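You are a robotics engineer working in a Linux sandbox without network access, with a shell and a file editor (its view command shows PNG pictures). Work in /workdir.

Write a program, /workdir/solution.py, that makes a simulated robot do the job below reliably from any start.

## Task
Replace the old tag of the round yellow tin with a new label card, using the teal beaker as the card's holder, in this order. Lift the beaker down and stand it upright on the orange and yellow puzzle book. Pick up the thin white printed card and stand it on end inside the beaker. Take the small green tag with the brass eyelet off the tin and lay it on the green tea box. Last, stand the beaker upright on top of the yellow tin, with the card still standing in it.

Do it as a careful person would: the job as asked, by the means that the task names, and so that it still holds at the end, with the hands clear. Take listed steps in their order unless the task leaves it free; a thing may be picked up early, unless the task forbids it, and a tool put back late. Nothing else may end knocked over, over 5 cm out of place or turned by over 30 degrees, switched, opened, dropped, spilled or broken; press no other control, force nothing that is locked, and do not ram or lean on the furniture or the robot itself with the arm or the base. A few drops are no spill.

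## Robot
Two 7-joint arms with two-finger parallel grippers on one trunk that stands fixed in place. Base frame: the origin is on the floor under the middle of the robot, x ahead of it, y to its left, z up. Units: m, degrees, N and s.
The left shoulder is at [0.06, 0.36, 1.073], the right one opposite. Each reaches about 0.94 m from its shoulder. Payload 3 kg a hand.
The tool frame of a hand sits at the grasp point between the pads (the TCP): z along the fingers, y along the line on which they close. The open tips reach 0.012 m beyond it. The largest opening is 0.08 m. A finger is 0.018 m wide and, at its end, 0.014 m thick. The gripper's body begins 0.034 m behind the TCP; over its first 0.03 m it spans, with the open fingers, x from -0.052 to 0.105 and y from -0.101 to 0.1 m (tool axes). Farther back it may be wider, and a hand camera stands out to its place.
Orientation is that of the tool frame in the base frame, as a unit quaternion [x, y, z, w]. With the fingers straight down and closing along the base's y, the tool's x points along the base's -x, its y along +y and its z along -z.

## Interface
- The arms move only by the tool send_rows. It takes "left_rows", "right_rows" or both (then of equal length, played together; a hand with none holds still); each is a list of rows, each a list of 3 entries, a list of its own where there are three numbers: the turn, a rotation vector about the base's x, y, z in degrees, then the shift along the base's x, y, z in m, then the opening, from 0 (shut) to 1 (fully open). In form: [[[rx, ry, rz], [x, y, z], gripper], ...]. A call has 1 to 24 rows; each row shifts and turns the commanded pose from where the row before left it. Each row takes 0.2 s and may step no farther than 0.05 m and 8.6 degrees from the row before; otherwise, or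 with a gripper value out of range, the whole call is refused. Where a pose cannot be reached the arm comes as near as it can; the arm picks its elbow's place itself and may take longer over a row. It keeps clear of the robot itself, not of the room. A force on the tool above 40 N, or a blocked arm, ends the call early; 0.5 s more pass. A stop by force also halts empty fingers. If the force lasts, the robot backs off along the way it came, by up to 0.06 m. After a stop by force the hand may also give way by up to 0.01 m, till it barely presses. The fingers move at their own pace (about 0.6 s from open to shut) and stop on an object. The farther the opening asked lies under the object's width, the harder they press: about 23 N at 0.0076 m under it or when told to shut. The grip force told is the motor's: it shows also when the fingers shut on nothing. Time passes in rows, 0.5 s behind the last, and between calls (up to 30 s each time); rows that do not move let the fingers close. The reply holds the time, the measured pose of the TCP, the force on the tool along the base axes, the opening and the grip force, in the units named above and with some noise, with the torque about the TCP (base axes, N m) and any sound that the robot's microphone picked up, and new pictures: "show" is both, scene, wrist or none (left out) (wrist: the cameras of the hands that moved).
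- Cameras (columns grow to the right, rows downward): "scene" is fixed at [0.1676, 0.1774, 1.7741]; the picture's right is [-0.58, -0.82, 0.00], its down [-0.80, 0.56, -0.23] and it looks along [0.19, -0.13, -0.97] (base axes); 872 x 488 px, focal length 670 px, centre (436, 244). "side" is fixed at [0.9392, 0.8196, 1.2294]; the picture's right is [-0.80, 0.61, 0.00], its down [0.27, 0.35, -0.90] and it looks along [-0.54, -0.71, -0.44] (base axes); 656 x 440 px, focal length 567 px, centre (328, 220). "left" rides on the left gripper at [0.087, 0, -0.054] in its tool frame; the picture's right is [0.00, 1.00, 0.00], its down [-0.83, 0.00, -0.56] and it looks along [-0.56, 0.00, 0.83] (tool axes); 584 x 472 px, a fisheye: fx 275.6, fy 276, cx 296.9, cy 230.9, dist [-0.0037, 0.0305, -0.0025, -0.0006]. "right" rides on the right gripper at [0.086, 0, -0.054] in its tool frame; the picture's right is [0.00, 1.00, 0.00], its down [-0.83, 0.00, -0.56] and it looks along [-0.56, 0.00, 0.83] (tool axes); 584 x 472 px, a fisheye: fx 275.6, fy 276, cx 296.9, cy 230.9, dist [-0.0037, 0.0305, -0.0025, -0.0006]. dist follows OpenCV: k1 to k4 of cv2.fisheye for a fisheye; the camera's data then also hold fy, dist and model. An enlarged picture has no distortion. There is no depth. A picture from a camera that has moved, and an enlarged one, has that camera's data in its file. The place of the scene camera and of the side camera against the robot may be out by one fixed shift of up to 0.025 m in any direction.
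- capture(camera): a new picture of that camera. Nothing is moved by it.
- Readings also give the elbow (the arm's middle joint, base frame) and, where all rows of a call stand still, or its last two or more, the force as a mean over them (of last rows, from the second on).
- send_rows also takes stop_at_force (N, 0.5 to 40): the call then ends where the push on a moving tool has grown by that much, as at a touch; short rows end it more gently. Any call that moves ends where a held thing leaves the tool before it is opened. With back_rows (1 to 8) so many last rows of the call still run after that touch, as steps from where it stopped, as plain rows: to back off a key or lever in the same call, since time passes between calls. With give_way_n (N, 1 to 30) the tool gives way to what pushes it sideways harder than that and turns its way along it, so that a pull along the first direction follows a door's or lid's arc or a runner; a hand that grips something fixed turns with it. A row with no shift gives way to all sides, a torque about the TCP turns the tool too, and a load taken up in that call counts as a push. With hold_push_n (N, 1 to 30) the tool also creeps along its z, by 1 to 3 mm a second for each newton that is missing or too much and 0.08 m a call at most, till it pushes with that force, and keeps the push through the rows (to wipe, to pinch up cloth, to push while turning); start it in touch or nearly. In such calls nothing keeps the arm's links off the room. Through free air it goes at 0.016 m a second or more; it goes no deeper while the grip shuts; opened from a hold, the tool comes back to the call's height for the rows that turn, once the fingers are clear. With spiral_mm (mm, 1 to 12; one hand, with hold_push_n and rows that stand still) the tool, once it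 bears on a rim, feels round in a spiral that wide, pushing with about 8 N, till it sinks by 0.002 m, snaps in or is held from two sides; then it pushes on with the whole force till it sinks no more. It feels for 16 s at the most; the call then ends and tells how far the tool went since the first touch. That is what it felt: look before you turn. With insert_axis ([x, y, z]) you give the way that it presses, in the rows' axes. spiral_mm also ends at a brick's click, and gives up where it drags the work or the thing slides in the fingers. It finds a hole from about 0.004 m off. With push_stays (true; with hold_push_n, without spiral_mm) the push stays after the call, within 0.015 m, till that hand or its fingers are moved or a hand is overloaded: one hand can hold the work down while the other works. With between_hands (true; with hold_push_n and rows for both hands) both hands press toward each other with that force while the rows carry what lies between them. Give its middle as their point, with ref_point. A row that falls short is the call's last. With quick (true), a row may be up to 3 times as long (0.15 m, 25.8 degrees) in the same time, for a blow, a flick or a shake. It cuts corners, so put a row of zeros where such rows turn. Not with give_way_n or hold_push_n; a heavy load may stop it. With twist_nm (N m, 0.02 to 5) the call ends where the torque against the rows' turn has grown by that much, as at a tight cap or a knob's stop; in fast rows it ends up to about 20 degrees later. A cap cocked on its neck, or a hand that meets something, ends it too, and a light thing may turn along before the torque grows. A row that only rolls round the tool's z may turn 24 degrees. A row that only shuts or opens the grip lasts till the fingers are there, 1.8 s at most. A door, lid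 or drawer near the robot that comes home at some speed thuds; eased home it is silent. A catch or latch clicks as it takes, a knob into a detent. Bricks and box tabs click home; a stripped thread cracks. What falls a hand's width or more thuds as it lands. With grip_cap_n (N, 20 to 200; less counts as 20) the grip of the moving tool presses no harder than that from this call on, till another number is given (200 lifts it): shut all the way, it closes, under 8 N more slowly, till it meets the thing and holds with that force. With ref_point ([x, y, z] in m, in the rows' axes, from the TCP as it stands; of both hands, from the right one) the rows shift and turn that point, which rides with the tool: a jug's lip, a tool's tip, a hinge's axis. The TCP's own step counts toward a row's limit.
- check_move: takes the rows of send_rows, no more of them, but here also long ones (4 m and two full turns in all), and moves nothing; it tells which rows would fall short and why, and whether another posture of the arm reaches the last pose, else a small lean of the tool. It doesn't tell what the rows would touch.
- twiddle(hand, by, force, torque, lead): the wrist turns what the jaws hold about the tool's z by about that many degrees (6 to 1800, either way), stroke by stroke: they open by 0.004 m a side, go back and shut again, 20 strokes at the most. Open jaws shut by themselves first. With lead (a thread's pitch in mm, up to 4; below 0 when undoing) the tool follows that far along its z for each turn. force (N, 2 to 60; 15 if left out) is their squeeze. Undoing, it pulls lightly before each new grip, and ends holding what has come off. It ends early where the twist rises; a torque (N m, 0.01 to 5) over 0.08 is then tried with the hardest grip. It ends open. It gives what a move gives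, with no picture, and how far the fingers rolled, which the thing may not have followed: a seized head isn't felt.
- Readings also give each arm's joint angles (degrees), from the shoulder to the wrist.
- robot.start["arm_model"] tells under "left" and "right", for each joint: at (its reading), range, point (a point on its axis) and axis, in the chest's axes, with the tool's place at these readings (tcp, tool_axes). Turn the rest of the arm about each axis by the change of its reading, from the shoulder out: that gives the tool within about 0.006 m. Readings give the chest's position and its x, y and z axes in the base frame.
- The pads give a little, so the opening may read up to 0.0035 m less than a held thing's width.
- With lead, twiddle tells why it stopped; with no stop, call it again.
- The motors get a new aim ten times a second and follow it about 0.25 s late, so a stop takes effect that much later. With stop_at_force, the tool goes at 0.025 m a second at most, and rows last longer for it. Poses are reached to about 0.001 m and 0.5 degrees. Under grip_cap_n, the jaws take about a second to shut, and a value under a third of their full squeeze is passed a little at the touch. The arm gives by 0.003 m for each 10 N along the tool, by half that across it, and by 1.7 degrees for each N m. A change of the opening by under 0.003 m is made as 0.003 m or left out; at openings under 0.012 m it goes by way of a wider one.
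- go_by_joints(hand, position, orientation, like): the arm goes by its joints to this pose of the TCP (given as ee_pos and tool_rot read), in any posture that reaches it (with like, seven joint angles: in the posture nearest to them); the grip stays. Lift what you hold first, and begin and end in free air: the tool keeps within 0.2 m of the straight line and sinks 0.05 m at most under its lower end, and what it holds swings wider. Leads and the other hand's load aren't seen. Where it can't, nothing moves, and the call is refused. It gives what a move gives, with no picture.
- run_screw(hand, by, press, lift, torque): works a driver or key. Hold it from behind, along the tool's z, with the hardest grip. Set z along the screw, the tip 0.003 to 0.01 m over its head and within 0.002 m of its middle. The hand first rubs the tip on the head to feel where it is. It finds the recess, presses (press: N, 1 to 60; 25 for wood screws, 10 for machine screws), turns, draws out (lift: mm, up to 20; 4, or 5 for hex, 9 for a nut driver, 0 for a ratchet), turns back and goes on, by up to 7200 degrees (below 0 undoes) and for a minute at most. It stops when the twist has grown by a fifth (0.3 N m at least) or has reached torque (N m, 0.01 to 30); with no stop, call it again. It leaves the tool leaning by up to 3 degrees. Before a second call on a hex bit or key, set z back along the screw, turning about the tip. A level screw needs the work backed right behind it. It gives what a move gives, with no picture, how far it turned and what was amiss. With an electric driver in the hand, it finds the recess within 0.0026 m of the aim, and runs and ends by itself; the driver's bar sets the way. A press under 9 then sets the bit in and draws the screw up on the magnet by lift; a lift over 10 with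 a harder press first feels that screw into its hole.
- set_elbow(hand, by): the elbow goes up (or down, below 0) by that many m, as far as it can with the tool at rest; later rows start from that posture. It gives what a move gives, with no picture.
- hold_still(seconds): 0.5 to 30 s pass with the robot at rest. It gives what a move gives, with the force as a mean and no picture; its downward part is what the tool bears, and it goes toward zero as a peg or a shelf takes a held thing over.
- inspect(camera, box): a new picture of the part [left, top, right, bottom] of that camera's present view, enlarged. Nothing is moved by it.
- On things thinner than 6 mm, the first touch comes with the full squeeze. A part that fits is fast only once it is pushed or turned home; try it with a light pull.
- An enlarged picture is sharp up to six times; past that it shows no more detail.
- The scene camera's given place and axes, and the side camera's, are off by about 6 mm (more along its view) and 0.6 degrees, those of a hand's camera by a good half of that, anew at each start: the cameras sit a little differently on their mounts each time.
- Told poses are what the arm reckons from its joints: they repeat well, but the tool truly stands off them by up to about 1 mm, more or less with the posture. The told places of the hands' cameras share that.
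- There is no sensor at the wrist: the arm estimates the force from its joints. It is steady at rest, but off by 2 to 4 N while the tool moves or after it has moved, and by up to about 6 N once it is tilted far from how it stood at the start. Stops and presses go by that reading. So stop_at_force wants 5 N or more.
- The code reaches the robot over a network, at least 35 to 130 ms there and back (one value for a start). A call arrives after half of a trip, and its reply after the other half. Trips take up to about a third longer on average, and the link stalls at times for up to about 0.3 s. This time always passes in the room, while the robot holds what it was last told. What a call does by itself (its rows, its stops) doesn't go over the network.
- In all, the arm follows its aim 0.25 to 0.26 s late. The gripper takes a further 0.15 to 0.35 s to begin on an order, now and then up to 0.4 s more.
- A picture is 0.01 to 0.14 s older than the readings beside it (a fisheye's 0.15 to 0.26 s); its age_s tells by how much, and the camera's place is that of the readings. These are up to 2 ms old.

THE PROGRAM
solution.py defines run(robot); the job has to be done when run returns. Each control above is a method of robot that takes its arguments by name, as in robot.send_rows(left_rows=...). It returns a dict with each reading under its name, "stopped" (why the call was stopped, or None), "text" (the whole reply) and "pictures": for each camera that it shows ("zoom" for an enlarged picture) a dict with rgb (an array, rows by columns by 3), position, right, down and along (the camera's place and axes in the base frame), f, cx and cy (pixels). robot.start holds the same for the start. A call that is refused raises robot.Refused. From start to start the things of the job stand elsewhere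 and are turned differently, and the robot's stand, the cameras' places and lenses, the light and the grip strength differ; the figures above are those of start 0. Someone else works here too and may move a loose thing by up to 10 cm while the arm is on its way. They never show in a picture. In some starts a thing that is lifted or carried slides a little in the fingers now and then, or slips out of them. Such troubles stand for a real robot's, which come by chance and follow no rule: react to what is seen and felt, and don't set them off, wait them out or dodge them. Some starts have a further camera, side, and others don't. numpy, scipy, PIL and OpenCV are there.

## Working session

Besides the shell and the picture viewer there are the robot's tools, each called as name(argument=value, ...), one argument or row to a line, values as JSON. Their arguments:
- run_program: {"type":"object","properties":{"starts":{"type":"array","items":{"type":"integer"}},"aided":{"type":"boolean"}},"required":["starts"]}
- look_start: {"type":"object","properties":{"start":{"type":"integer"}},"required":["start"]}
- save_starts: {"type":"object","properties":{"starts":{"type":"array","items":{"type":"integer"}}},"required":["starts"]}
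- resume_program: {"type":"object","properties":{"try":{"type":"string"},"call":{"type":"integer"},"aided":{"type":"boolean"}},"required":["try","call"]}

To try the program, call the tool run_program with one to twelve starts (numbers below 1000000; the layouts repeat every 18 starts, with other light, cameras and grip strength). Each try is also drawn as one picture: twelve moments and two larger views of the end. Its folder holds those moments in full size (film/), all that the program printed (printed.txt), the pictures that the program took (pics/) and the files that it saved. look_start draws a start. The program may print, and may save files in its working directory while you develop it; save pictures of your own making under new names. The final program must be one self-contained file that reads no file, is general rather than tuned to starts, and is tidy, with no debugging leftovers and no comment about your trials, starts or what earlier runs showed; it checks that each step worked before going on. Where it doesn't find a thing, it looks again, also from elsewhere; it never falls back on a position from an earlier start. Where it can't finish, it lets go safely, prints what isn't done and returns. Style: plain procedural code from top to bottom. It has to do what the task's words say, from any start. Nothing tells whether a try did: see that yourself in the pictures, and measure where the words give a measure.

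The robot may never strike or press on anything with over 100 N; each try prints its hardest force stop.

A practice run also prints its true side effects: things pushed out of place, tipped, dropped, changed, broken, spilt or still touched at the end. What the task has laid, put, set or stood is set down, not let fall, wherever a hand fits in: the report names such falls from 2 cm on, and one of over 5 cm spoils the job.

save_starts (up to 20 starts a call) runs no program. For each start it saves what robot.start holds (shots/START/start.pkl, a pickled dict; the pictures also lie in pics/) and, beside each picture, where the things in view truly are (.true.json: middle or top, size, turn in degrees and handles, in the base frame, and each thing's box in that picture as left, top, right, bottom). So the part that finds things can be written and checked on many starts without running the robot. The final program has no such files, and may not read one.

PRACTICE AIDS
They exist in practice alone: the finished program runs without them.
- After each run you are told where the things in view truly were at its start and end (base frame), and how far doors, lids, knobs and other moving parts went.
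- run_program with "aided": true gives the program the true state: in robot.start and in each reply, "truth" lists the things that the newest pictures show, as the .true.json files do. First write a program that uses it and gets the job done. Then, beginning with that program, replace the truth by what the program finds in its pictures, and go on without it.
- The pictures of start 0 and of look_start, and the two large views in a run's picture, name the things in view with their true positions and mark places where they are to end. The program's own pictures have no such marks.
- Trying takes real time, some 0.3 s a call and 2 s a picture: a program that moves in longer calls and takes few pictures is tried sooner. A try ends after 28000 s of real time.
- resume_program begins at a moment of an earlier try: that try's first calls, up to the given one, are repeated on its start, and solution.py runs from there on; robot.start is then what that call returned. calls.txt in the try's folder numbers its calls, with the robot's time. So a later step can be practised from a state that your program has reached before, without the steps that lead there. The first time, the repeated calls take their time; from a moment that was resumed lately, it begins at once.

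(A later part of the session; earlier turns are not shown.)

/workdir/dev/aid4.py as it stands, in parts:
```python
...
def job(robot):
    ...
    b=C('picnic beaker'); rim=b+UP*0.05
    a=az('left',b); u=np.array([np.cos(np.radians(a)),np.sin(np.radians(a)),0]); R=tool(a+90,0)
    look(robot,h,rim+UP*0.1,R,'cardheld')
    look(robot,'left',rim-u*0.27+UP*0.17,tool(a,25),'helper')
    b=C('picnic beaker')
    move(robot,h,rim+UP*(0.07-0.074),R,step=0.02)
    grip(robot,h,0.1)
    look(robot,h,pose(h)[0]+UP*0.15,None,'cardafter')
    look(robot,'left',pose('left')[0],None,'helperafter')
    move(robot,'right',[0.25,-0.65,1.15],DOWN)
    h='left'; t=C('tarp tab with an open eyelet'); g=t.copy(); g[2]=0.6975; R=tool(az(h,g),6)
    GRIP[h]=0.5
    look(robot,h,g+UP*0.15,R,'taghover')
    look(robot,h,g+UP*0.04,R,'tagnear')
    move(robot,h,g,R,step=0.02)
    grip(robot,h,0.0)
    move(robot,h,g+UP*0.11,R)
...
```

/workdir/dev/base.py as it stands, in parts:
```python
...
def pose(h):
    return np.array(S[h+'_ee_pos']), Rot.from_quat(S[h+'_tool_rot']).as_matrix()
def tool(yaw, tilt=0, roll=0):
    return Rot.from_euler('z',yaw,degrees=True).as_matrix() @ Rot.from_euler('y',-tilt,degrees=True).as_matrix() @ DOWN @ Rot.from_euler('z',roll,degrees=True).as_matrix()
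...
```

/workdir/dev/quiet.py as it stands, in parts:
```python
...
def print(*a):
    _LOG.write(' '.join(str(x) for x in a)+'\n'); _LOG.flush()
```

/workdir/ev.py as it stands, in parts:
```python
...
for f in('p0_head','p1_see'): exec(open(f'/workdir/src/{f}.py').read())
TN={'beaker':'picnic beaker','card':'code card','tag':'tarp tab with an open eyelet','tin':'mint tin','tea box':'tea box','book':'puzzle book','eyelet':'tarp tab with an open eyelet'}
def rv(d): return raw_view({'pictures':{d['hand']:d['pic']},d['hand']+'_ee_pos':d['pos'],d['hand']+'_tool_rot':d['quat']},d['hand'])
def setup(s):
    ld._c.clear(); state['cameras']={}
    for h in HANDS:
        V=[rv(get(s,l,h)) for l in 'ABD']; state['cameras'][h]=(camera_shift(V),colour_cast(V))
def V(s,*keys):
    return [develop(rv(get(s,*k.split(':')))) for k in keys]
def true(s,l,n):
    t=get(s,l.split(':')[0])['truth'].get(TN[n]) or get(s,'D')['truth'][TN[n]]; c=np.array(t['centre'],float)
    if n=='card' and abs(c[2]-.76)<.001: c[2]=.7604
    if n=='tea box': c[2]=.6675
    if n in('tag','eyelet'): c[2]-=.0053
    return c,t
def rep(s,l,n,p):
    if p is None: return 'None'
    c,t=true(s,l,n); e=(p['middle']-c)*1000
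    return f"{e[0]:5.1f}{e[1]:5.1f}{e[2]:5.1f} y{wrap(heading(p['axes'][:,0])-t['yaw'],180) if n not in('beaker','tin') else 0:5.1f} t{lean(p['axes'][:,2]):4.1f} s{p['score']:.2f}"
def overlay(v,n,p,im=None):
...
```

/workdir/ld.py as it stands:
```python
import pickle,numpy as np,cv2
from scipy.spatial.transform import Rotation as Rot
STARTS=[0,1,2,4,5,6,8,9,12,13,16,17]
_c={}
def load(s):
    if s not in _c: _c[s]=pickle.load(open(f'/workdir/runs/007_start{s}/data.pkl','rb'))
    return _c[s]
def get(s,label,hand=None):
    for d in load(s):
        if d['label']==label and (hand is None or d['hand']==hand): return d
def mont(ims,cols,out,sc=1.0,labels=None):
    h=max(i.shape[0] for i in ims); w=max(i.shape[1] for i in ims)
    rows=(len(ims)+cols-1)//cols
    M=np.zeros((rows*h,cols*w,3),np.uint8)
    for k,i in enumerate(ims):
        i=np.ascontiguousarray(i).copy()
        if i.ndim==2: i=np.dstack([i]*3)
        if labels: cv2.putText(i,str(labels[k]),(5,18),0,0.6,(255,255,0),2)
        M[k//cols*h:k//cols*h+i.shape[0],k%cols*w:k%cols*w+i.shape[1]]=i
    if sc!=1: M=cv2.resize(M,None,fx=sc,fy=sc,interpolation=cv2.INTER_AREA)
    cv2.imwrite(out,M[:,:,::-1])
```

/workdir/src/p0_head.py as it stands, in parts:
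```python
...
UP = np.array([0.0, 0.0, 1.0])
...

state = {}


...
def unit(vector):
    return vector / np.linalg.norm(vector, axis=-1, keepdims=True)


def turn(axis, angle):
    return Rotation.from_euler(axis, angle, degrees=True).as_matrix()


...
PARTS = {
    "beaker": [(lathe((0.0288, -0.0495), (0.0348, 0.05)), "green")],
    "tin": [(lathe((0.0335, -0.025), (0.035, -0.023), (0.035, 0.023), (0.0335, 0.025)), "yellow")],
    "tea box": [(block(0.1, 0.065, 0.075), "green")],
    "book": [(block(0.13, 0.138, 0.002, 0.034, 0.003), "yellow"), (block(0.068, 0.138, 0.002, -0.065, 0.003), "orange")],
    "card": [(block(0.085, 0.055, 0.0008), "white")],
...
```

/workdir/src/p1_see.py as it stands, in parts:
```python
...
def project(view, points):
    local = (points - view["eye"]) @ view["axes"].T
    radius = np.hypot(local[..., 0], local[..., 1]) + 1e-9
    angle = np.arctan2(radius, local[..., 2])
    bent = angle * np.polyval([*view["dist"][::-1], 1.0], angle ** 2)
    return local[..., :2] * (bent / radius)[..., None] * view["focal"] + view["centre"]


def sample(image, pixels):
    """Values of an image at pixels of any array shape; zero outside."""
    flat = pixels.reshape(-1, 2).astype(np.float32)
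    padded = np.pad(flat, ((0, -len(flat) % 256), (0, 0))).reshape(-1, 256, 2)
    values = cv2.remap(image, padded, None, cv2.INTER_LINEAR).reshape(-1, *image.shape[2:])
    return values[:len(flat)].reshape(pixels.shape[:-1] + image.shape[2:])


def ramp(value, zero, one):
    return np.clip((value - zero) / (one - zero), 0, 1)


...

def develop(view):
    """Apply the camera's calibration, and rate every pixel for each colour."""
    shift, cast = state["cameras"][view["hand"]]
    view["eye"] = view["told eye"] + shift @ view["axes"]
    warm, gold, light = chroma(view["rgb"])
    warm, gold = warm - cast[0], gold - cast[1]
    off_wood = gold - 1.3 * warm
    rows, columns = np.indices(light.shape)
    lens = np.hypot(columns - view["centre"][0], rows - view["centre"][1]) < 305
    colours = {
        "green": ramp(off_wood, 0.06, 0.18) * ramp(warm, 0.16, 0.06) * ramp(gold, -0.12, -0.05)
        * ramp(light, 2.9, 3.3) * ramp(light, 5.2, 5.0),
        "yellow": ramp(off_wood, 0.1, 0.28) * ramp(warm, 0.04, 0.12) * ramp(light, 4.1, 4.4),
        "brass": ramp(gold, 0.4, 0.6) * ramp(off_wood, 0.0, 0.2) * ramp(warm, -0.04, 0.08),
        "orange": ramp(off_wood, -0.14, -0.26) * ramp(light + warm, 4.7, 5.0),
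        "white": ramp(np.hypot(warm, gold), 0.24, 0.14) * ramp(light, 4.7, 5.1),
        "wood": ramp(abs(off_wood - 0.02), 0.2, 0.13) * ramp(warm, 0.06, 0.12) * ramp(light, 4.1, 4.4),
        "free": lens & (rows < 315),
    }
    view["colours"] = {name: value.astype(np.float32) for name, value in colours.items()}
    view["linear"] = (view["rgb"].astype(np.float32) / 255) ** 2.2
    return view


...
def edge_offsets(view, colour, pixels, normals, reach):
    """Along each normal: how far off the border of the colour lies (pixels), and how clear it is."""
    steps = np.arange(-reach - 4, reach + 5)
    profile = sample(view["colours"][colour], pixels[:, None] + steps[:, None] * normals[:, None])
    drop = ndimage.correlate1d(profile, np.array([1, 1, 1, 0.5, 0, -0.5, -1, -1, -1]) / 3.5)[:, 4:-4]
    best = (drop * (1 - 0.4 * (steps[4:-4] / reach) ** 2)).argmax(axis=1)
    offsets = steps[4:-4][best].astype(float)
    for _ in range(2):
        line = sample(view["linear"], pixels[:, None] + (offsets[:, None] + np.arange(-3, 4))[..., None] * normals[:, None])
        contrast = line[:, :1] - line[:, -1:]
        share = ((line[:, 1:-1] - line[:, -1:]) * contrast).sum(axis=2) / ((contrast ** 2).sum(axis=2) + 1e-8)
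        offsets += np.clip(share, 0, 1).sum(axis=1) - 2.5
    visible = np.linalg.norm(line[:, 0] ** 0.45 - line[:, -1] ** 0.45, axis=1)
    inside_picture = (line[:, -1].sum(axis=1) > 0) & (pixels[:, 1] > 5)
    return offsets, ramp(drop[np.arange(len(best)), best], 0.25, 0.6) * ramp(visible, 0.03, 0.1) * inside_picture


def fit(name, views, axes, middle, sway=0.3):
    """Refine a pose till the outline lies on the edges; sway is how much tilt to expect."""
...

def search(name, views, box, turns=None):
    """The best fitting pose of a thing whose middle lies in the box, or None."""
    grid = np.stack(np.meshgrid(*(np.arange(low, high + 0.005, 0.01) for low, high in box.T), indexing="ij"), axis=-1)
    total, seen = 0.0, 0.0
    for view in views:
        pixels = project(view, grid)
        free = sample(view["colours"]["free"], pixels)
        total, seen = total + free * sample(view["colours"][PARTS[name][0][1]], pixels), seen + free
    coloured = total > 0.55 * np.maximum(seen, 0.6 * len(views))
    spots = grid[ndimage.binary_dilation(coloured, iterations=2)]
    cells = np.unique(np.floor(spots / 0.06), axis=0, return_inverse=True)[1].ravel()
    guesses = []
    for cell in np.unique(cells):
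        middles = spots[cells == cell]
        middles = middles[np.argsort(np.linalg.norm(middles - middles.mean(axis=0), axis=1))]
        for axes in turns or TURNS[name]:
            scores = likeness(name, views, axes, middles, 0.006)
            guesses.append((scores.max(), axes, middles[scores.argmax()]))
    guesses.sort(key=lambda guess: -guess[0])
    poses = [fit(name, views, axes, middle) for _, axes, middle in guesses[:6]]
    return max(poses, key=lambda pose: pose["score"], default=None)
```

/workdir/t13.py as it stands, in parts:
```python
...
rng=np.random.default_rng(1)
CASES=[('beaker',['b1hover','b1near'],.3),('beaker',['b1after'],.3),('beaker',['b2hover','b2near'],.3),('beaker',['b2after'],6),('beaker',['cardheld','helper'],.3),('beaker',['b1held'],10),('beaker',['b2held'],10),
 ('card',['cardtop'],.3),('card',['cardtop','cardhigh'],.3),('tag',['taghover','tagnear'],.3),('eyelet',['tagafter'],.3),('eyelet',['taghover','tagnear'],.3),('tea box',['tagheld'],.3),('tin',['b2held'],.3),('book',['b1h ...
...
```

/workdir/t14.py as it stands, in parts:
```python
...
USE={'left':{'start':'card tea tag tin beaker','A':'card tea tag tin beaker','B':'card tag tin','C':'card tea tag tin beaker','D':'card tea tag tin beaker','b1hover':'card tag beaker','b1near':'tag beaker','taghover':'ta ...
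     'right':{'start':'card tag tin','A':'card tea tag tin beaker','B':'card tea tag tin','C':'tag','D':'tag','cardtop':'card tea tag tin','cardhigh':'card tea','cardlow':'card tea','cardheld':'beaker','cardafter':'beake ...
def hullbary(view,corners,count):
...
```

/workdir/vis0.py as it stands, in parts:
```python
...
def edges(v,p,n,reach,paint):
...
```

View /workdir/v/a.png

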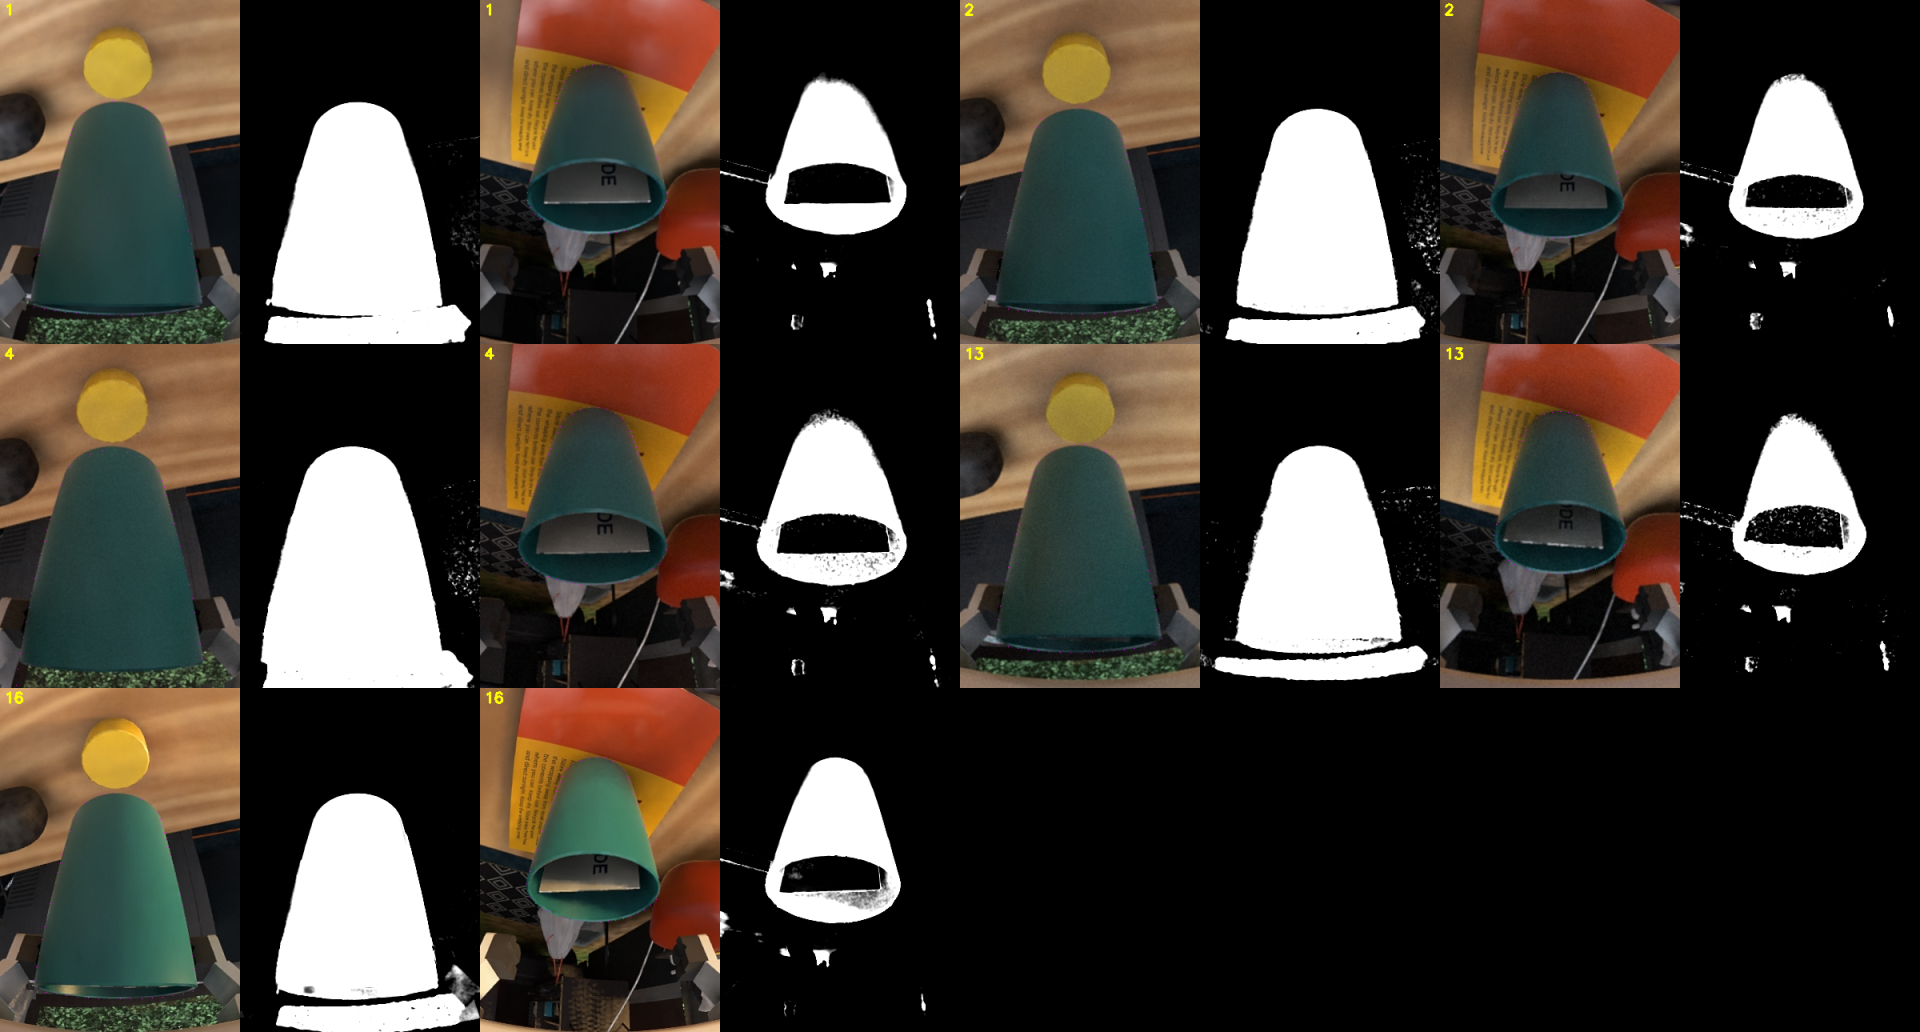

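```bash
cd /workdir; python - <<'E'
s=open('src/p1_see.py').read()
s=s.replace('''        "wood": ramp(abs(off_wood - 0.02), 0.2, 0.13) * ramp(warm, 0.06, 0.12) * ramp(light, 4.1, 4.4),
        "free": lens & (rows < 315),
''','''        "wood": bare_wood((abs(off_wood - 0.02) < 0.13) & (warm > 0.16) & (light > 4.2) & free, light),
        "free": free,
''').replace('''    lens = np.hypot(columns - view["centre"][0], rows - view["centre"][1]) < 305
''','''    free = (np.hypot(columns - view["centre"][0], rows - view["centre"][1]) < 305) & (rows > 4) & (rows < 315)
''').replace('''def develop(view):''','''def bare_wood(like_wood, light):
    """Of the wood-coloured pixels, the large smooth stretches that are no darker than their surroundings."""
    blurred = [cv2.GaussianBlur(each.astype(np.float32), (0, 0), 25) for each in (light * like_wood, like_wood)]
    smooth = cv2.morphologyEx(light, cv2.MORPH_GRADIENT, np.ones((3, 3))) < 0.16
    mask = like_wood & smooth & (light > blurred[0] / (blurred[1] + 1e-4) - 0.28)
    labels = ndimage.label(ndimage.binary_opening(mask, np.ones((5, 5))))[0]
    return (labels > 0) & (np.bincount(labels.ravel())[labels] > 1200)


def develop(view):''').replace('''    inside_picture = (line[:, -1].sum(axis=1) > 0) & (pixels[:, 1] > 5)
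    return offsets, ramp(drop[np.arange(len(best)), best], 0.25, 0.6) * ramp(visible, 0.03, 0.1) * inside_picture
''','''    free = sample(view["colours"]["free"], pixels + (offsets[:, None] + 3) * normals)
    return offsets, ramp(drop[np.arange(len(best)), best], 0.25, 0.6) * ramp(visible, 0.03, 0.1) * free
''').replace("def search(name, views, box, turns=None):\n    \"\"\"The best fitting pose of a thing whose middle lies in the box, or None.\"\"\"",
"def search(name, views, box, turns=None, taken=()):\n    \"\"\"The best fitting pose of a thing with its middle in the box and outside the taken spheres, or None.\"\"\"").replace('''    cells = np.unique(''','''    for middle, radius in taken:
        spots = spots[np.linalg.norm(spots - middle, axis=1) > radius]
    cells = np.unique(''')
s+='''
def contrast(view, points, outward):
    """Log colour just inside these points of an outline, less that just outside."""
    gap = 1.6 * np.linalg.norm(points - view["eye"], axis=-1, keepdims=True) / view["focal"][0]
    inside, outside = (np.log(sample(view["linear"], project(view, points + side * gap * outward)) + 0.004)
                       for side in (-1, 1))
    return inside - outside


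def card_in_fingers(view, tcp, tool):
    """The pose in tool axes of a card pinched by another hand, from its three free edges."""
    sides = [[0.0275, 0, z] for z in np.linspace(-0.015, 0.04, 12)]
    points = np.vstack([sides, np.multiply(sides, [-1, 1, 1]), [[x, 0, 0.0425] for x in np.linspace(-0.025, 0.025, 16)]])
    outward = np.repeat([[1, 0, 0], [-1, 0, 0], [0, 0, 1]], [12, 12, 16], axis=0)
    best = np.array([0.0, 0.03, 0.0])
    for steps in ((0.002, 0.002, 2.5), (0.0004, 0.0004, 0.4)):
        tries = best + np.mgrid[-10:11, -13:14, -12:13].reshape(3, -1).T * steps
        axes = turn("y", tries[:, 2:])
        middles = tries[:, :1] * [1, 0, 0] + tries[:, 1:2] * [0, 0, 1]
        seen = contrast(view, (points @ axes.transpose(0, 2, 1) + middles[:, None]) @ tool.T + tcp,
                        outward @ axes.transpose(0, 2, 1) @ tool.T)
        scores = np.tanh(np.linalg.norm(seen, axis=2) / 2).mean(axis=1) + 0.3 * np.tanh(seen.mean(axis=2)).mean(axis=1)
        best = tries[scores.argmax()]
    return {"axes": axes[scores.argmax()], "middle": middles[scores.argmax()], "score": scores.max()}


def card_top_edge(views, beaker):
    """The upper edge of a card standing in the beaker: a light line against the dark inside."""
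    yaw, offset, height = np.mgrid[0:180:3, -0.02:0.0201:0.001, -0.014:0.016:0.0015].reshape(3, -1, 1)
    along = np.hstack([np.cos(np.radians(yaw)), np.sin(np.radians(yaw)), 0 * yaw])
    across = np.cross(UP, along)
    middles = beaker["middle"] + (0.05 + height) * UP + offset * across
    points = middles[:, None] + np.linspace(-0.022, 0.022, 12)[:, None] * along[:, None]
    scores = 0.0
    for view in views:
        red = np.log(view["linear"][..., 0] + 0.004)
        aside = unit(np.cross(points - view["eye"], along[:, None])) * 0.003
        line, one, other = (sample(red, project(view, points + side * aside)) for side in (0, -1, 1))
        scores = scores + np.percentile(2 * line - np.minimum(one, other) - np.maximum(line, np.maximum(one, other)), 20, axis=1)
    best = scores.argmax()
    return {"middle": middles[best], "yaw": yaw[best, 0], "score": scores[best] / len(views)}


# ---------------------------------------------------------------- what stands on the table

def cells(points):
    """Indices of the map's cells under these points."""
    index = np.round((points[..., :2] - MAP_CORNER) / 0.01).astype(int)
    return tuple(np.moveaxis(np.clip(index, 0, np.subtract(MAP_SIZE, 1)), -1, 0))


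def corners_of(name, pose):
    return np.vstack([corners for corners, _ in PARTS[name]]) @ pose["axes"].T + pose["middle"]


def footprint(corners, margin=0):
    mask = np.zeros(MAP_SIZE, np.uint8)
    cv2.fillConvexPoly(mask, cv2.convexHull(np.stack(cells(corners)[::-1], axis=1).astype(np.int32)), 1)
    return ndimage.maximum_filter(mask, 2 * margin + 1) > 0


def carve(views, table):
    """A height map: space is free wherever some view sees bare wood through it."""
    x, y, z = np.mgrid[:MAP_SIZE[0], :MAP_SIZE[1], :23] * 0.01
    grid = np.stack([x + MAP_CORNER[0], y + MAP_CORNER[1], z + table], axis=-1)
    free = sum(sample(view["colours"]["wood"], project(view, grid)) for view in views) > 0.5
    heights = table + 0.01 * np.cumprod(~free, axis=2).sum(axis=2)
    top = footprint(cv2.boxPoints(cv2.minAreaRect(grid[free[..., 0], 0, :2].astype(np.float32))))
    heights[~ndimage.binary_erosion(top, iterations=2) & (ndimage.minimum_filter(heights, 5) <= table)] = table
    heights[~top] = table
    heights[grid[..., 0, 0] < ROBOT_DECK[0]] = ROBOT_DECK[1]
    return heights, top
'''
open('src/p1_see.py','w').write(s)
s=open('src/p0_head.py').read()
s=s.replace("\nstate = {}","MAP_CORNER, MAP_SIZE = np.array([0.0, -0.9]), (115, 180)\nROBOT_DECK = (0.18, 0.75)  # how far ahead and how high the robot's own stand reaches\n\nstate = {}")
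open('src/p0_head.py','w').write(s)
E
cat > t17.py <<'E'
from ev import *
ims=[]
for s in STARTS:
    setup(s); vs=V(s,'A:left','A:right','B:right','B:left','D:left','D:right')
    H=carve(vs,.63)[0]-.63
    im=cv2.applyColorMap((np.clip(H/.25,0,1)*255).astype(np.uint8),cv2.COLORMAP_JET)[...,::-1]; im[H<.001]=0
    ims.append(cv2.resize(np.ascontiguousarray(im[15:105,30:165]),None,fx=3.5,fy=3.5,interpolation=cv2.INTER_NEAREST))
    o=[]
    d=get(s,'cardheld'); tcp=np.array(d['pos']); R=Rotation.from_quat(d['quat']).as_matrix(); t0=time.time()
    p=card_in_fingers(V(s,'helper')[0],tcp,R); c=np.array(get(s,'helper')['truth']['code card']['centre'])
    o.append(f"held {np.round((p['middle']-(c-tcp)@R)*1000,1)} z{p['middle'][2]:.4f} a{np.degrees(np.arcsin(p['axes'][0,2])):.1f} s{p['score']:.2f} {time.time()-t0:.1f}s")
    p=card_in_fingers(V(s,'helperafter')[0],np.array(get(s,'cardafter')['pos']),R); o.append(f"none {p['score']:.2f}")
    for ls in(['cardafter'],['b2hover'],['b2after'],['b1after'],['b1hover'],['cardafter','b2hover']):
        b={'middle':true(s,ls[0],'beaker')[0]}; t0=time.time(); p=card_top_edge(V(s,*ls),b); o.append(f"{p['score']:.2f}")
    o.append(f"{np.round((p['middle']-b['middle']-[0,0,.05])*1000)} {p['yaw']} true z {get(s,'b2hover')['truth']['code card']['foot_top_z'][1]-.738:.3f} {time.time()-t0:.1f}s")
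    p=fit('card',V(s,'cardtop','cardlow'),turn('z',-90),true(s,'cardtop','card')[0]+.003); o.append(rep(s,'cardtop','card',p))
    print(s,' | '.join(o))
mont(ims,4,'v/a.png',1,STARTS)
E
python t17.py
```

```text
0 held [0.2 0.7 2.6] z0.0316 a0.0 s1.28 0.4s | none 0.64 | 3.75 | 3.98 | 4.48 | 0.15 | 0.13 | 3.80 | [ 0.  0. 10.] 27.0 true z 0.010 0.4s |  -0.1 -0.1  0.8 y  0.2 t 0.0 s0.99
1 held [-2.  -0.7  3.3] z0.0312 a0.0 s0.98 0.3s | none 0.50 | 3.12 | 2.38 | 3.89 | 1.43 | 0.42 | 2.39 | [-0.  1. -2.] 27.0 true z -0.002 0.4s |   1.3  1.6  0.1 y -0.4 t 0.1 s0.98
2 held [-2.1 -0.3  0.4] z0.0284 a-0.4 s1.01 0.3s | none 0.58 | 2.93 | 2.70 | 3.96 | 0.14 | 0.06 | 2.78 | [-1.  2. -1.] 27.0 true z -0.002 0.4s |   1.3 -0.6  0.3 y -0.3 t 0.1 s0.99
4 held [0.7 0.8 0.7] z0.0296 a-0.4 s0.94 0.3s | none 0.54 | 2.76 | 3.37 | 4.06 | 0.16 | 0.07 | 2.91 | [-0.  1. -1.] 27.0 true z -0.002 0.4s |  -0.8  0.0  0.4 y  0.3 t 0.1 s0.98
5 held [3.  0.1 0.9] z0.0304 a-0.8 s1.26 0.3s | none 0.61 | 2.52 | 2.99 | 4.21 | 0.21 | 0.05 | 2.27 | [ 0.  0. -2.] 27.0 true z -0.002 0.5s |   0.1  1.0  0.4 y -0.2 t 0.0 s0.98
6 held [ 0.1 -0.2  0.9] z0.0292 a-0.4 s1.28 0.3s | none 0.60 | 2.15 | 3.08 | 3.68 | 0.20 | 0.04 | 2.45 | [ 0. -1. -1.] 21.0 true z -0.002 0.4s |  -0.5 -0.7 -0.6 y  0.2 t 0.0 s0.93
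8 held [-0.6 -0.7  2.9] z0.0316 a-0.4 s1.19 0.4s | none 0.63 | 2.99 | 2.90 | 3.18 | 1.66 | 0.41 | 2.83 | [0. 0. 5.] 27.0 true z 0.009 0.4s |  -0.2  0.2 -0.8 y  0.1 t 0.0 s0.99
9 held [-2.1 -0.   1.1] z0.0308 a0.0 s1.26 0.3s | none 0.60 | 3.93 | 3.54 | 4.30 | 0.15 | 0.40 | 3.68 | [0. 0. 7.] 30.0 true z 0.009 0.4s |   0.4  0.3  0.4 y  0.2 t 0.1 s0.98
12 held [-0.1  0.2  2.3] z0.0308 a0.8 s1.25 0.3s | none 0.51 | 3.05 | 3.01 | 3.81 | 0.23 | 0.18 | 2.77 | [-0.  1. -2.] 27.0 true z -0.002 0.4s |  -0.2  0.6 -0.0 y -0.2 t 0.1 s0.98
13 held [-1.5  0.3  0.9] z0.0300 a-0.9 s1.11 0.3s | none 0.58 | 2.48 | 2.81 | 2.85 | 0.23 | 0.07 | 2.60 | [ 1. -3. -4.] 21.0 true z -0.002 0.5s |  -1.4  0.4 -0.5 y  0.2 t 0.1 s0.99
16 held [-0.9 -0.1  1.7] z0.0304 a-0.8 s1.26 0.4s | none 0.63 | 3.04 | 3.70 | 4.33 | 0.34 | 0.07 | 3.22 | [-1.  2. -2.] 33.0 true z -0.002 0.5s |  -0.7  0.6 -0.7 y  0.3 t 0.1 s0.99
17 held [-0.9 -0.9 -0.2] z0.0272 a0.5 s1.25 0.3s | none 0.69 | 3.97 | 3.78 | 4.19 | 0.36 | 0.05 | 3.68 | [ 1. -2. -5.] 27.0 true z -0.002 0.5s |   0.9 -1.5 -2.0 y  0.8 t 0.0 s1.00
```

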